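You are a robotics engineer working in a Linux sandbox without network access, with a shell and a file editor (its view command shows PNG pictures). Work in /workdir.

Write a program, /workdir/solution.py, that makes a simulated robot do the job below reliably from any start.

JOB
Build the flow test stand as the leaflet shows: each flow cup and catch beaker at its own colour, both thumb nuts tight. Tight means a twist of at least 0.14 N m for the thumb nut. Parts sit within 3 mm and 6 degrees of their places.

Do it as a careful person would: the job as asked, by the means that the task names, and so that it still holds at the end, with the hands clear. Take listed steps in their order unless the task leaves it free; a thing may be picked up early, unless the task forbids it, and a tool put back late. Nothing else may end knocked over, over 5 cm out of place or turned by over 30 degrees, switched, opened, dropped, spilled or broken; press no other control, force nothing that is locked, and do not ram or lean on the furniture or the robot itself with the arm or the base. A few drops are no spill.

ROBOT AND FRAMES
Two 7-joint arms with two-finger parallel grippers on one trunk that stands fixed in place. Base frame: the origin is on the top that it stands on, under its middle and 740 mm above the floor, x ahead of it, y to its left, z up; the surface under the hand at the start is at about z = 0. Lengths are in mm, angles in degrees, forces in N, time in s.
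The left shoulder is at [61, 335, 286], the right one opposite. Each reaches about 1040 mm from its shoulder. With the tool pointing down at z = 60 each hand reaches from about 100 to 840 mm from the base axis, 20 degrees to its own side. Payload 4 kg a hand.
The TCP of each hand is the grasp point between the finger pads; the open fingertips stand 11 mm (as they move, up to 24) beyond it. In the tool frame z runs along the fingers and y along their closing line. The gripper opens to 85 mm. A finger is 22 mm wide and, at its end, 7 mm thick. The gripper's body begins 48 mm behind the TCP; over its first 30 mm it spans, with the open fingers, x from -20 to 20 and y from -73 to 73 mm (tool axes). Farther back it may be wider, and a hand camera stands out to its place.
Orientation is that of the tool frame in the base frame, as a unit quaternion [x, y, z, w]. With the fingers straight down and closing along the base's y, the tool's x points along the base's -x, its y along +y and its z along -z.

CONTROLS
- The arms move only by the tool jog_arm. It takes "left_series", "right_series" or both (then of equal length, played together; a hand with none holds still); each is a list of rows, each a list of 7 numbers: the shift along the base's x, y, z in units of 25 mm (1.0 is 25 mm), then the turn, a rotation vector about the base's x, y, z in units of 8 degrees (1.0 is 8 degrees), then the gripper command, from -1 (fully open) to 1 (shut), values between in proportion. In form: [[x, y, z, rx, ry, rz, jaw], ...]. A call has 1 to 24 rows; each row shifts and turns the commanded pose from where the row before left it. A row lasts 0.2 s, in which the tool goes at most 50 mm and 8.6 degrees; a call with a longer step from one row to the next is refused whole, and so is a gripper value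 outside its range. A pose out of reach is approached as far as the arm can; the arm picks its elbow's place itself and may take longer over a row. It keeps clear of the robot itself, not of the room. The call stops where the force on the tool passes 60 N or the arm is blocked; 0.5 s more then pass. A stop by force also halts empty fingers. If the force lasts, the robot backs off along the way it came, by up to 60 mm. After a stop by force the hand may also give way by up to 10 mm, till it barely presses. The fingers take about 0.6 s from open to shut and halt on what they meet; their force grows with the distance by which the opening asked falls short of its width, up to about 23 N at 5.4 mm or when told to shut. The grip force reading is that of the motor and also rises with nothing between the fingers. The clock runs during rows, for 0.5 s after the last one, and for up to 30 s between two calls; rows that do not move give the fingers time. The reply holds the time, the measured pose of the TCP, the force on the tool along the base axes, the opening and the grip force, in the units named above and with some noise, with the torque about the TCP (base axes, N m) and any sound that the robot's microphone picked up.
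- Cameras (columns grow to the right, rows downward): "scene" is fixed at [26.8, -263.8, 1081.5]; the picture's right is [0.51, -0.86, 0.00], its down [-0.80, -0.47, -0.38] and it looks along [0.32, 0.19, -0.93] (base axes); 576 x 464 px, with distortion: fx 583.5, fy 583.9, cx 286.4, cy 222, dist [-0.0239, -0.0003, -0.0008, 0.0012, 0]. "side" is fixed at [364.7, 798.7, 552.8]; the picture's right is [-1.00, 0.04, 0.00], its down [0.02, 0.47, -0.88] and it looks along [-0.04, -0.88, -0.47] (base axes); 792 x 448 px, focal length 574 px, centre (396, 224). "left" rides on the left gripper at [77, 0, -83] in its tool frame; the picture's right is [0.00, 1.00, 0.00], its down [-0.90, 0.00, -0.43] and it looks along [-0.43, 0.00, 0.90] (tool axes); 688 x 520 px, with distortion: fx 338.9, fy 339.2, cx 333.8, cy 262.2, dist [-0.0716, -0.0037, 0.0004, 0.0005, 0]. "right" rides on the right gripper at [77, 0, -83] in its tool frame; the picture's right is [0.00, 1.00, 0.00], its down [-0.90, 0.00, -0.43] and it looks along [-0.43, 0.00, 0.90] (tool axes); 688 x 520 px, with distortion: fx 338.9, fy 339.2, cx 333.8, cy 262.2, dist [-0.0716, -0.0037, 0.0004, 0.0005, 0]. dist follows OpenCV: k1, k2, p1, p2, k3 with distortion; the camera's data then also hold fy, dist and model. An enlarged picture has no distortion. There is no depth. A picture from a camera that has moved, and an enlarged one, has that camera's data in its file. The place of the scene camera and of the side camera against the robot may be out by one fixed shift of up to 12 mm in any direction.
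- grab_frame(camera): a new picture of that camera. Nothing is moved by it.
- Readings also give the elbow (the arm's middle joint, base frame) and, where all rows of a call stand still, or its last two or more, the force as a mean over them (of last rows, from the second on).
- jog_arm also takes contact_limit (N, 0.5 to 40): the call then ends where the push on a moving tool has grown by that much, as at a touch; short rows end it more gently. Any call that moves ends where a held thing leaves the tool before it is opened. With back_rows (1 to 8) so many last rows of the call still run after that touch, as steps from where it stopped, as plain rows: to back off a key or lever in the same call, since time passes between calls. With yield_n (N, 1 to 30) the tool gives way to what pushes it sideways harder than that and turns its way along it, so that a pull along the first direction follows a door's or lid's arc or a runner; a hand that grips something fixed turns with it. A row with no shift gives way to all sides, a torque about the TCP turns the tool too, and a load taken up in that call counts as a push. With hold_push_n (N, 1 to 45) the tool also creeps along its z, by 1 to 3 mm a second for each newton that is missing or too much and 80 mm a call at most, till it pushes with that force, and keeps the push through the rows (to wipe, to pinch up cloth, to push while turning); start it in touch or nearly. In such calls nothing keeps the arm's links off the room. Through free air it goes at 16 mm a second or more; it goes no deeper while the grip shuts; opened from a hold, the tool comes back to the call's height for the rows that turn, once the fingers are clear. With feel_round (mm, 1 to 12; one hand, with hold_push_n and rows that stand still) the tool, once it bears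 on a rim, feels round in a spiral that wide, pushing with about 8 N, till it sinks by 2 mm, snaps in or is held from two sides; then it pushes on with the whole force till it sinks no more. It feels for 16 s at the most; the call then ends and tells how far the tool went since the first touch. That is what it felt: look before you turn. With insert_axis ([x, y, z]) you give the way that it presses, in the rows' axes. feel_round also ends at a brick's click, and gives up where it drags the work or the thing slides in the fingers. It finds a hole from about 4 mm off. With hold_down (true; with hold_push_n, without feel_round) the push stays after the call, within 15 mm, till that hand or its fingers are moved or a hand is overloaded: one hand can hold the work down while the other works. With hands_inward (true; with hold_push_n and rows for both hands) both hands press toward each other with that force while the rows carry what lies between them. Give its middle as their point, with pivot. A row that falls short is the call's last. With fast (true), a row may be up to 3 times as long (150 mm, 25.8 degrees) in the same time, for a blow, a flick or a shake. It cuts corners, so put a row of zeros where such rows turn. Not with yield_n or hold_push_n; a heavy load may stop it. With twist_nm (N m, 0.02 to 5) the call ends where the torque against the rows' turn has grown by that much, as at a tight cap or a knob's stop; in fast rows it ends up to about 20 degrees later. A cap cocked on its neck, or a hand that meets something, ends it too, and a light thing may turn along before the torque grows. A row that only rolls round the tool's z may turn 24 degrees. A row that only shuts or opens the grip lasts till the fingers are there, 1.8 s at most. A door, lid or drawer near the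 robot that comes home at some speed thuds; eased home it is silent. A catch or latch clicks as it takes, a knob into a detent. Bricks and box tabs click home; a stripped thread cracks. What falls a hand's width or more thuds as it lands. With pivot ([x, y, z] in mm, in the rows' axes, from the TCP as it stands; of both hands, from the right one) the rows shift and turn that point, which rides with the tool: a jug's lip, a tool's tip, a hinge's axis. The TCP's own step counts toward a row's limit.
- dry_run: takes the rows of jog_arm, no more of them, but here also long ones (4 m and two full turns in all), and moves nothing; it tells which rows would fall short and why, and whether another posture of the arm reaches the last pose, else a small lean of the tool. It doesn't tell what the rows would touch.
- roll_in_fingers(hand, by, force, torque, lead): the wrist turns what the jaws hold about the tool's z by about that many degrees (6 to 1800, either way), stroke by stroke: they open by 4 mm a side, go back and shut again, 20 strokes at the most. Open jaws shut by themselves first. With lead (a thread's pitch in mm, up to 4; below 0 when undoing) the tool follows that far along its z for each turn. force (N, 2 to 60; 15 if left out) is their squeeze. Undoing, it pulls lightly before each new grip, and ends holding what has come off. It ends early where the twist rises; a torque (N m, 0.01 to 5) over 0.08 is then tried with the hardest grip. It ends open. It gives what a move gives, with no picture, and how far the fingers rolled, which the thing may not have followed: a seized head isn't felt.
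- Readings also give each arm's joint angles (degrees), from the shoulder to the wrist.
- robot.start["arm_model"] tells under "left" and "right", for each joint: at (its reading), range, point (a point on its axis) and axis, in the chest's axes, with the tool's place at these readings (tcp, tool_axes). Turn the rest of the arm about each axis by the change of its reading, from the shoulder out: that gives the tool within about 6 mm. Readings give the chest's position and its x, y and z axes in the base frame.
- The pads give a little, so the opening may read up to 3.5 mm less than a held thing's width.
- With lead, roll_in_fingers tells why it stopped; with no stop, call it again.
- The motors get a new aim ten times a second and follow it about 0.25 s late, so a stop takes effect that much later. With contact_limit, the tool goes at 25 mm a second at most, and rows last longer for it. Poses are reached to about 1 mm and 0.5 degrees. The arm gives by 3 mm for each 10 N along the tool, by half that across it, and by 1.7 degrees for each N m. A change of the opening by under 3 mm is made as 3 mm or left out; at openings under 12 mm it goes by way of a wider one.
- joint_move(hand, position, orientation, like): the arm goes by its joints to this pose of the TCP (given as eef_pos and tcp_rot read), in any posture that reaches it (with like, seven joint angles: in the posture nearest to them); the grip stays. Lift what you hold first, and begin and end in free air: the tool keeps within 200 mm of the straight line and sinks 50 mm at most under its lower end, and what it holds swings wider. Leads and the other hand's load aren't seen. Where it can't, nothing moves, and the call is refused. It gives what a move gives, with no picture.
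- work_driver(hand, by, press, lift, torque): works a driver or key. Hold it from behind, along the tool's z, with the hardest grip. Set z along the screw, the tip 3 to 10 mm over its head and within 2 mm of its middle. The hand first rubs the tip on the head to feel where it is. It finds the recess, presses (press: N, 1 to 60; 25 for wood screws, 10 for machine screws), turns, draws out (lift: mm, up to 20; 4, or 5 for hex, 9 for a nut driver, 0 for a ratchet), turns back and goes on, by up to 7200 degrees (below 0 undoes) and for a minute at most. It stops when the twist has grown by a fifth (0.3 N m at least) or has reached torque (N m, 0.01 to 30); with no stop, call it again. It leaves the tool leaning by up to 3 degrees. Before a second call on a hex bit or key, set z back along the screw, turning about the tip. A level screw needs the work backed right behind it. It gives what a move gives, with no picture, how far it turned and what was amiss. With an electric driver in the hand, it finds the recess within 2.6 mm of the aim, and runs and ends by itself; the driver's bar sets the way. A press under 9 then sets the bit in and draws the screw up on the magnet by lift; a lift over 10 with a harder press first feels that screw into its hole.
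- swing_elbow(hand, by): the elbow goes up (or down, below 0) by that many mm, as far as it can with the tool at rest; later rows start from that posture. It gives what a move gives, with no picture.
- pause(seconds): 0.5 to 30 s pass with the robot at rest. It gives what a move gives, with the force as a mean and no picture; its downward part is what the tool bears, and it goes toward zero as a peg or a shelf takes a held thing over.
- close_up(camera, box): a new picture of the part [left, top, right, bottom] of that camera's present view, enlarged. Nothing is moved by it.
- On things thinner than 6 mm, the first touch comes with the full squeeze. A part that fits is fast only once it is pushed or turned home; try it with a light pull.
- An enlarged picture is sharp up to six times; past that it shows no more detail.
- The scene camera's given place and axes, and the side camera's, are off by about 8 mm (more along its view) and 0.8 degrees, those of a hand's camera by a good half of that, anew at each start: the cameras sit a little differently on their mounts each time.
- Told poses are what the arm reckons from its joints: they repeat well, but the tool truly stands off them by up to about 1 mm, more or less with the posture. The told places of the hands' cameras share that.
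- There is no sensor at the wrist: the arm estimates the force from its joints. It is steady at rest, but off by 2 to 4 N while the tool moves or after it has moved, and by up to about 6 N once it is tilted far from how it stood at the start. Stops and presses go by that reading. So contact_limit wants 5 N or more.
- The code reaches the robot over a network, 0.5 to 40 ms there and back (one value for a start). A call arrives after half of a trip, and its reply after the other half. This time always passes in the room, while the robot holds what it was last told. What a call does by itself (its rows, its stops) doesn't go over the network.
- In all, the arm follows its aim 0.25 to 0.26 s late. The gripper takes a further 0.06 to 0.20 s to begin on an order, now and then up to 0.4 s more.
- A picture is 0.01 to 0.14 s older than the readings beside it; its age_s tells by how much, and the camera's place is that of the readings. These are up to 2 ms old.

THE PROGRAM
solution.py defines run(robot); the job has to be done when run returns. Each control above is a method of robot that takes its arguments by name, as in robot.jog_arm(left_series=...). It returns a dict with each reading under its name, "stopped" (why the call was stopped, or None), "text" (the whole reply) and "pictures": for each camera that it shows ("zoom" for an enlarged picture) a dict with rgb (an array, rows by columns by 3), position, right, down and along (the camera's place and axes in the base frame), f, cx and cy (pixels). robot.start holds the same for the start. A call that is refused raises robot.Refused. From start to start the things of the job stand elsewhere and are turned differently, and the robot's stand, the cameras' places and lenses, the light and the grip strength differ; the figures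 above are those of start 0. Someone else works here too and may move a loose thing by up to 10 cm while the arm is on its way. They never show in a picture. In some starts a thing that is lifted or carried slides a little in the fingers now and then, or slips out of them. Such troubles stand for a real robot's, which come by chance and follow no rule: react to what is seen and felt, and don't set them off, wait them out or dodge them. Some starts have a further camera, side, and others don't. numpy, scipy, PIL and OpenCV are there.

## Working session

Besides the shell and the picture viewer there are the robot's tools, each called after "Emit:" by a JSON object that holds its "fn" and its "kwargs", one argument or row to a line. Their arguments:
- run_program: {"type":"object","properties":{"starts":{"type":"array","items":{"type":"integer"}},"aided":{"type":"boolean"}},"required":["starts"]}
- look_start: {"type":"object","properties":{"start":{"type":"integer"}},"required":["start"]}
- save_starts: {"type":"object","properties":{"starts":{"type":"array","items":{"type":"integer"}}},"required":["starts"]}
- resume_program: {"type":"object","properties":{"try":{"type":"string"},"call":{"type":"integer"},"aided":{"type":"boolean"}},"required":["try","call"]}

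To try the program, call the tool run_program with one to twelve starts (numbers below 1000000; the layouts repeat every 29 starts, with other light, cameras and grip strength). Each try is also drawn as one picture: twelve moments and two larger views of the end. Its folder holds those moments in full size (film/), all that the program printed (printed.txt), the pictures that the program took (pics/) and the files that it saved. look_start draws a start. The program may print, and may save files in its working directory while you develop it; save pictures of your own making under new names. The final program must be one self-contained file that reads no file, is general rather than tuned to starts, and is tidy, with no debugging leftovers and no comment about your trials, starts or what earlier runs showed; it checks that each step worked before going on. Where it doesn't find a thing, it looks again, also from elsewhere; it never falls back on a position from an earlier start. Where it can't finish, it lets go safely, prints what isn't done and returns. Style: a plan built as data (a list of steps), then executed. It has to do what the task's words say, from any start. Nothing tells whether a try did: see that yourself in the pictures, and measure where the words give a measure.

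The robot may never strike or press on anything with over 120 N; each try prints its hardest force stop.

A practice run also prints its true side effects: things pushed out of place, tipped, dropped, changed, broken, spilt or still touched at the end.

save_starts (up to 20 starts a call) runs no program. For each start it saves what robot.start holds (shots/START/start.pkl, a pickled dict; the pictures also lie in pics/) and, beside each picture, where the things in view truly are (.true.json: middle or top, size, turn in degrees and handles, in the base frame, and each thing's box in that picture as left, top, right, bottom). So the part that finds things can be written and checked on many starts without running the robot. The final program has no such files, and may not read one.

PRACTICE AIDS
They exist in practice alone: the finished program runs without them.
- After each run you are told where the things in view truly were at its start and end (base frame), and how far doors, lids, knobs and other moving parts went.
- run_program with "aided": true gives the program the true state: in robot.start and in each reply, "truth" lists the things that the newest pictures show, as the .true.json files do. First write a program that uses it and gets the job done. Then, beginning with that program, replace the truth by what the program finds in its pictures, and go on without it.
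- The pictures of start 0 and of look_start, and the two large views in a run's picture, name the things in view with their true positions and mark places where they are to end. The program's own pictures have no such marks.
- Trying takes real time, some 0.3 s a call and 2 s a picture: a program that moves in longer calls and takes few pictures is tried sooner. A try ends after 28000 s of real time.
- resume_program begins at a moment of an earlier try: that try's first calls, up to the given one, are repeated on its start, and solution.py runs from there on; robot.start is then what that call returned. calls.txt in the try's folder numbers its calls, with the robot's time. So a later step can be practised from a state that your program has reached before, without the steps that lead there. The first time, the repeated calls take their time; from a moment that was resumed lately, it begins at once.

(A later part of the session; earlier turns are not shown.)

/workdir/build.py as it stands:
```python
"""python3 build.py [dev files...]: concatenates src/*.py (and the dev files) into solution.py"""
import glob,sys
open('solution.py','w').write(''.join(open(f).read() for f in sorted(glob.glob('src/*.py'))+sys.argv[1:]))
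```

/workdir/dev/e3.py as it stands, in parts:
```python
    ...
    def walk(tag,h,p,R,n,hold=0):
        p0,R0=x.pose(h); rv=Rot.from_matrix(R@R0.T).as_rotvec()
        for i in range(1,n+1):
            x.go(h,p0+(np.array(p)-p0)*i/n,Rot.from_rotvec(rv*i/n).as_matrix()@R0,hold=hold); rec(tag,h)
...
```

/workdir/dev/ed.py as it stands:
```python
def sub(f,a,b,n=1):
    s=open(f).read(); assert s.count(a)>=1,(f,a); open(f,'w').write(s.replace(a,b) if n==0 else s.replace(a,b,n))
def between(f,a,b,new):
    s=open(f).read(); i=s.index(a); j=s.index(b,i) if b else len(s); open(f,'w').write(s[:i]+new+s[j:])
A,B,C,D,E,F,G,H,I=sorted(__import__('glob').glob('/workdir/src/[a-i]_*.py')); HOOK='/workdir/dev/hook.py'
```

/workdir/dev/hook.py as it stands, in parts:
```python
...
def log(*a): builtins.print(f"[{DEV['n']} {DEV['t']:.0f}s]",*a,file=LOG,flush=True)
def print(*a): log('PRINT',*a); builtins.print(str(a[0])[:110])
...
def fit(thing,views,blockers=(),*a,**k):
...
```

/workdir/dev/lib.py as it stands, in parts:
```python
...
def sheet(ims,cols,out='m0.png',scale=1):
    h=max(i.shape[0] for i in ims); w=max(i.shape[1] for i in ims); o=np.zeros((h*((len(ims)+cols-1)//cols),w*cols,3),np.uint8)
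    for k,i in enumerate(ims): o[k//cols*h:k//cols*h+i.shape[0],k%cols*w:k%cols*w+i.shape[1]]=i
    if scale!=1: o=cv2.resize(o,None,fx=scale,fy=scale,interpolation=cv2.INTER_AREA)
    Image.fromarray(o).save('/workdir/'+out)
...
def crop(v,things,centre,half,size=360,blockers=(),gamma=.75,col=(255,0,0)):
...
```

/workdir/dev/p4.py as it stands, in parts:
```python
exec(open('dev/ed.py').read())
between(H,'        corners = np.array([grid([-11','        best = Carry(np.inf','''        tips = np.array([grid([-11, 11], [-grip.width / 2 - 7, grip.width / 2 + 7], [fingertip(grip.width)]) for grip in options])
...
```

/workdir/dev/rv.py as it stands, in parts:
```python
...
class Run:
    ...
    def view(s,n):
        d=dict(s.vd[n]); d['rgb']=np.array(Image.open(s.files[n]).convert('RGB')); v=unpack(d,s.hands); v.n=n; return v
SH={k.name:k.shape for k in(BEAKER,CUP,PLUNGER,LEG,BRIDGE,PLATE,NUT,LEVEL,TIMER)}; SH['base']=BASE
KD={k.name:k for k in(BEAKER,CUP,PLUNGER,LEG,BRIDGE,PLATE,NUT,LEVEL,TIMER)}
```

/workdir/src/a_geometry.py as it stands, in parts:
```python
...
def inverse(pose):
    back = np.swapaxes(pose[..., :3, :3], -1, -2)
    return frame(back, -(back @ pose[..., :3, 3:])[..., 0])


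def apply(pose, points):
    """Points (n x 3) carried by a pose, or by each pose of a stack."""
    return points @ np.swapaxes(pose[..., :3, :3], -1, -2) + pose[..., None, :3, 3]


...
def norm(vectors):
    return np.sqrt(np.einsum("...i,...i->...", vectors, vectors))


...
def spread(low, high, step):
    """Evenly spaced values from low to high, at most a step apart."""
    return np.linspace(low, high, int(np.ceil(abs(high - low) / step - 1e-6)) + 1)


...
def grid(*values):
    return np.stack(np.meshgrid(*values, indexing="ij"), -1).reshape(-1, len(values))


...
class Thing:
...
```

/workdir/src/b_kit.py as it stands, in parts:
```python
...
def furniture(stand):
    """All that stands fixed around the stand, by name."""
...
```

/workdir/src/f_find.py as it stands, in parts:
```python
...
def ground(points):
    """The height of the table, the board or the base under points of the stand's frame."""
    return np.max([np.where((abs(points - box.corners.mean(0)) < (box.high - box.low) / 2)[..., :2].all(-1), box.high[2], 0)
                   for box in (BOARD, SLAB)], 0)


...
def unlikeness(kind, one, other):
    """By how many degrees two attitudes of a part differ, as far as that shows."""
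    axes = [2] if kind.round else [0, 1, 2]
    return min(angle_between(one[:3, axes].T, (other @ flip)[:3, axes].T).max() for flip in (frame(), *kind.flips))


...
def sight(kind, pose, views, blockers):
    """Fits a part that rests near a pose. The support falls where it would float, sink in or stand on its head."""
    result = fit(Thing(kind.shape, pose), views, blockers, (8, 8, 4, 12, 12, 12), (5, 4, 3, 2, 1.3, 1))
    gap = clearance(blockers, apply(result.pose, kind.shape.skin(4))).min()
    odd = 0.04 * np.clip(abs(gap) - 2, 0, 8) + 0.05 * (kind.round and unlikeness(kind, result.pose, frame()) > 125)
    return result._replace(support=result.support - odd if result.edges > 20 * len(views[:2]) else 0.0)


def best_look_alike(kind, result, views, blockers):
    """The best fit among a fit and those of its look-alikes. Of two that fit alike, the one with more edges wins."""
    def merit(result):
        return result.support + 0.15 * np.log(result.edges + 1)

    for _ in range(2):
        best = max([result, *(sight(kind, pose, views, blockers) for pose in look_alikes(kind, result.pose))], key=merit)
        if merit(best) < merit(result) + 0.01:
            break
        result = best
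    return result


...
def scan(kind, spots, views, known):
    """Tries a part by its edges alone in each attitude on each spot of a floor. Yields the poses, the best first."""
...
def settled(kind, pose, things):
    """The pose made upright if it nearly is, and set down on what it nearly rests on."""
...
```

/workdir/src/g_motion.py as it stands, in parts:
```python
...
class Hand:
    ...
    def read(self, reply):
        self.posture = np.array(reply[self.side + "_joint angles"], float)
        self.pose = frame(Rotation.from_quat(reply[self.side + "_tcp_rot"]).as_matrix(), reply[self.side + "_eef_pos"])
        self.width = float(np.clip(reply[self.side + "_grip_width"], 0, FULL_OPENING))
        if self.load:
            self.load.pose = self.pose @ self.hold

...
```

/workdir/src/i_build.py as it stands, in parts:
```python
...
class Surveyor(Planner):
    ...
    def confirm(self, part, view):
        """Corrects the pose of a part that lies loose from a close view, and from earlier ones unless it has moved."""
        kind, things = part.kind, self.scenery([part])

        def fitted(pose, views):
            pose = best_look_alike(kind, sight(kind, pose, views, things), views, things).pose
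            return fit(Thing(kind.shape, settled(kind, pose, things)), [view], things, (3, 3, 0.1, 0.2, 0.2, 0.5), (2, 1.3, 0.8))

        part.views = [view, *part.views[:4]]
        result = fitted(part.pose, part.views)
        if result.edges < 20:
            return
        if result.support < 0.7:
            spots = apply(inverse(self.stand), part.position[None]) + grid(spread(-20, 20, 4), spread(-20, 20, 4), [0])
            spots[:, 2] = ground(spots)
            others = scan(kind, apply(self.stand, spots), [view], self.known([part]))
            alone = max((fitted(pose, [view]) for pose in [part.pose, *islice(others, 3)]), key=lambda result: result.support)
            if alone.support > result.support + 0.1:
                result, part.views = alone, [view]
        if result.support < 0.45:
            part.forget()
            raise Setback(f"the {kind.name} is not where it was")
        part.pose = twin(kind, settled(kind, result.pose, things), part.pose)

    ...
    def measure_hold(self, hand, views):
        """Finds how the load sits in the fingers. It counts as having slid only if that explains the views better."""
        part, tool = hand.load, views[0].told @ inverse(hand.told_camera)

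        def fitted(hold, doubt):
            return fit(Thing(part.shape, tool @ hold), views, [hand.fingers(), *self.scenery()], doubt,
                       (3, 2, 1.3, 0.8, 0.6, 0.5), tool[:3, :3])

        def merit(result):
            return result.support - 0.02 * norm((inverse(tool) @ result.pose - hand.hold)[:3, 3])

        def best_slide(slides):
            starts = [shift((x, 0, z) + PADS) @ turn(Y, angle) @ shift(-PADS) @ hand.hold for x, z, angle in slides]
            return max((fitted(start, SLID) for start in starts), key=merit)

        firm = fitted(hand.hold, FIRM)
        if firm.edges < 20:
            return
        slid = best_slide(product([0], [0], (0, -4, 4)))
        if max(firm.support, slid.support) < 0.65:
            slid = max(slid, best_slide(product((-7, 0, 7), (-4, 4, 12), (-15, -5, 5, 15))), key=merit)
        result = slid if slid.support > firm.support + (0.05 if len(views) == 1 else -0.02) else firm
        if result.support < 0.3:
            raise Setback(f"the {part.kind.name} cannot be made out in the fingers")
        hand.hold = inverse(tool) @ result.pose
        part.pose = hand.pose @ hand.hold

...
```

```bash
cd /workdir && cat > dev/t50.py <<'E'
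exec(open('dev/rv.py').read())
ims=[]; cnt=0; t00=time.time()
for d in sorted(glob.glob('runs/02[12]_start*')):
  R=Run(os.path.basename(d)); fx=list(furniture(R.stand).values()); best={}
  for f in R.fits:
    if f['who']=='confirm' and f['support']>best.get(f['n'][0],{'support':-1})['support']: best[f['n'][0]]=f
  for n,f in best.items():
    if f['support']>=0.7: continue
    cnt+=1; v=R.view(n); kind=KD[f['name']]; known=[Thing(SH[k],p) for k,p in f['blockers'] if k!='base']; things=fx+known
    spots=apply(inverse(R.stand),f['start'][None,:3,3])+grid(spread(-20,20,4),spread(-20,20,4),[0]); spots[:,2]=ground(spots)
    def fitted(pose):
        pose = best_look_alike(kind, sight(kind, pose, [v], things), [v], things).pose
        return fit(Thing(kind.shape, settled(kind, pose, things)), [v], things, (3, 3, 0.1, 0.2, 0.2, 0.5), (2, 1.3, 0.8))
    r=max((fitted(p) for p in islice(scan(kind,apply(R.stand,spots),[v],known),3)),key=lambda r:r.support)
    if r.support>f['support']+0.1:
        print(d[5:],n,kind.name,f"{f['support']:.2f} -> {r.support:.2f} n{r.edges}",round(norm((r.pose-f['pose'])[:3,3]),1),round(unlikeness(kind,r.pose,f['pose'])))
        ims+=[crop(v,[Thing(kind.shape,p)],f['pose'][:3,3],55,165) for p in(f['pose'],r.pose)]
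print(cnt,time.time()-t00); sheet(ims[:32],8)
E
python3 dev/t50.py
```

```text
021_start62 474 thumb nut 0.55 -> 0.89 n129 2.8 20
021_start62 672 plunger 0.00 -> 0.49 n73 22.0 90
021_start62 688 plunger 0.00 -> 0.52 n68 14.8 72
021_start62 704 plunger 0.00 -> 0.62 n53 13.0 59
021_start62 720 plunger 0.00 -> 0.65 n54 16.4 69
021_start62 736 plunger 0.00 -> 0.81 n55 19.1 71
021_start62 752 plunger 0.00 -> 0.67 n40 30.0 30
021_start62 768 plunger 0.00 -> 0.65 n39 30.9 29
021_start62 784 plunger 0.00 -> 0.39 n66 18.0 104
021_start62 800 plunger 0.00 -> 0.63 n38 29.5 30
021_start62 816 plunger 0.00 -> 0.61 n61 13.8 71
021_start62 832 plunger 0.00 -> 0.77 n56 17.6 71
021_start62 848 plunger 0.00 -> 0.57 n53 13.3 58
021_start67 680 plunger 0.56 -> 0.71 n216 1.9 4
021_start69 194 catch beaker 0.64 -> 0.75 n84 10.6 150
021_start69 817 sand timer 0.36 -> 0.77 n71 9.3 22
022_start74 519 flow cup 0.52 -> 0.74 n354 11.3 122
022_start76 772 level 0.13 -> 0.34 n116 20.4 49
022_start77 136 catch beaker 0.04 -> 0.66 n189 17.8 52
022_start78 105 catch beaker 0.05 -> 0.38 n190 25.2 87
022_start78 535 plunger 0.47 -> 0.72 n210 7.4 2
022_start79 639 plunger 0.55 -> 0.66 n223 0.8 2
022_start91 658 flow cup 0.47 -> 0.81 n334 14.0 92
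022_start98 133 catch beaker 0.13 -> 0.39 n189 12.2 55
74 57.50577712059021
```

View /workdir/m0.png

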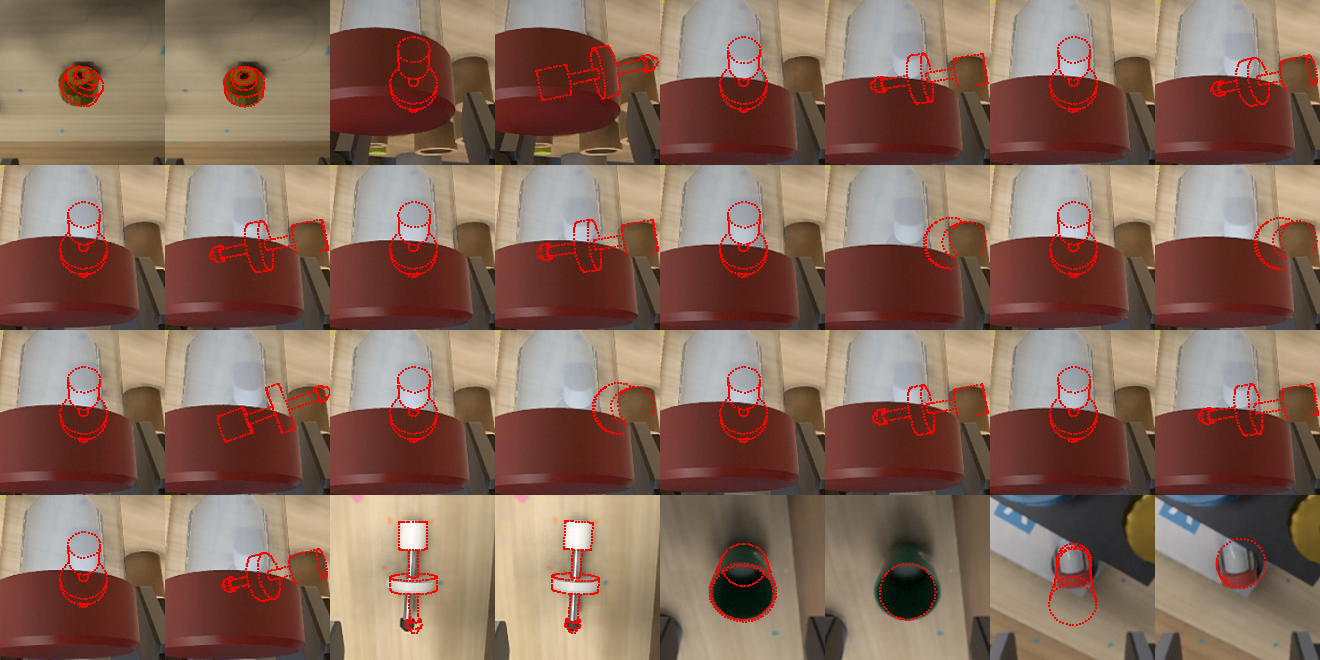

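```bash
cd /workdir && cat > dev/p5.py <<'E'
exec(open('dev/ed.py').read())
sub(F,'''def best_look_alike(kind, result, views, blockers):
    """The best fit among a fit and those of its look-alikes. Of two that fit alike, the one with more edges wins."""
    def merit(result):
        return result.support + 0.15 * np.log(result.edges + 1)

''','''def merit(result):
    """Ranks fits to the same views. Of two that fit alike, the one with more edges wins."""
    return result.support + 0.15 * np.log(result.edges + 1)


def best_look_alike(kind, result, views, blockers):
    """The best fit among a fit and those of its look-alikes."""
''')
sub(I,'''key=lambda result: result.support)
            if alone.support > result.support + 0.1:''','''key=merit)
            if merit(alone) > merit(result) + 0.1:''')
sub(I,'''        def merit(result):
            return result.support - 0.02''','''        def worth(result):
            return result.support - 0.02''')
sub(I,'for start in starts), key=merit)','for start in starts), key=worth)')
sub(I,'(-15, -5, 5, 15))), key=merit)','(-15, -5, 5, 15))), key=worth)')
E
python3 dev/p5.py; cat dev/fake.py | head -60; ls dev; cp -r src src_023; python3 build.py dev/hook.py; python3 -c "import solution"
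```

```text
class Fake:
    """kinematic stand-in for the robot"""
    class Refused(Exception): pass
    def __init__(s,n):
        s.start=pickle.load(open(f'/workdir/shots/{n}/start.pkl','rb')); s.state=dict(s.start); s.arms={h:Arm(s.start,h) for h in('left','right')}; s.n=0
    def put(s,h,q):
        T=s.arms[h].forward(np.array(q))[2]; s.state[h+'_joint angles']=list(q); s.state[h+'_eef_pos']=T[:3,3]; s.state[h+'_tcp_rot']=Rotation.from_matrix(T[:3,:3]).as_quat(); s.n+=1
    def joint_move(s,hand,position,orientation,like): s.put(hand,like); return s.state
    def jog_arm(s,left_series=None,right_series=None,**k):
        h='left' if left_series else 'right'; q=np.array(s.state[h+'_joint angles']); T=s.arms[h].forward(q)[2]
        for r in left_series or right_series:
            T=displaced(T,np.array(r[:6])*[25,25,25,8,8,8]); q=s.arms[h].follow(q,T); s.state[h+'_grip_width']=(1-r[6])*42.5
        s.put(h,q); return s.state
    def grab_frame(s,camera): return s.start
ba.py
ba2.py
cal0.pkl
cal1.pkl
cal11.pkl
cal16.pkl
cal18.pkl
cal19.pkl
cal2.pkl
cal3.pkl
cal4.pkl
cal9.pkl
calm5.pkl
collect.py
det0.pkl
det1.pkl
det11.pkl
det16.pkl
det18.pkl
det19.pkl
det2.pkl
det3.pkl
det4.pkl
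det9.pkl
dims.py
e1.py
e2.py
e3.py
e4.py
e5.py
e6.py
e7.py
e8.py
ed.py
fake.py
hook.py
lg.sh
lib.py
m5.py
m6.py
meas1.py
meas2.py
p1.py
p2.py
p3.py
p4.py
p5.py
p78.npy
rect.py
rv.py
scan.py
short.py
sm.sh
t.py
t1.py
t10.py
t11.py
t12.py
t13.py
t14.py
t15.py
t16.py
t17.py
t18.py
t19.py
t2.py
t20.py
t21.py
t22.py
t23.py
t24.py
t25.py
t26.py
t27.py
t28.py
t29.py
t3.py
t30.py
t31.py
t32.py
t33.py
t34.py
t35.py
t36.py
t37.py
t38.py
t39.py
t4.py
t40.py
t41.py
t42.py
t43.py
t44.py
t45.py
t46.py
t47.py
t48.py
t49.py
t5.py
t50.py
t6.py
t7.py
t8.py
t9.py
xlib.py
```

```bash
cd /workdir && free -m; nproc; df -h /workdir | tail -1; du -sh runs; cat > dev/lint.py <<'E'
import ast,builtins,sys,re
src=open('/workdir/solution.py').read().split('# ---- development hooks')[0]; t=ast.parse(src)
defs=set(dir(builtins)); uses={}; attrs=set(); funcs=[]
for n in ast.walk(t):
    if isinstance(n,(ast.FunctionDef,ast.ClassDef)): defs.add(n.name); funcs.append(n.name)
    elif isinstance(n,ast.arg): defs.add(n.arg)
    elif isinstance(n,ast.alias): defs.add((n.asname or n.name).split('.')[0]); funcs.append(n.asname or n.name)
    elif isinstance(n,ast.ExceptHandler) and n.name: defs.add(n.name)
    elif isinstance(n,ast.Attribute) and isinstance(n.ctx,ast.Load): attrs.add(n.attr)
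    elif isinstance(n,ast.Name):
        if isinstance(n.ctx,ast.Store): defs.add(n.id); funcs.append(n.id)
        else: uses[n.id]=n.lineno
print('undefined',{k:v for k,v in uses.items() if k not in defs}); print('unused',sorted({f for f in funcs if f not in uses and f not in attrs and not f.startswith('_')}))
print('long lines',sum(len(l)>125 for l in src.split('\n')),'max',max(map(len,src.split('\n'))))
E
python3 dev/lint.py
```

```text
               total        used        free      shared  buff/cache   available
Mem:            3984         372        3447          13         411        3612
Swap:              0           0           0
2
/dev/vda        252G  5.4G   76G   7% /
3.8G	runs
undefined {}
unused ['BRIDGE_TOP', 'RESTING', 'run', 'total']
long lines 16 max 139
```

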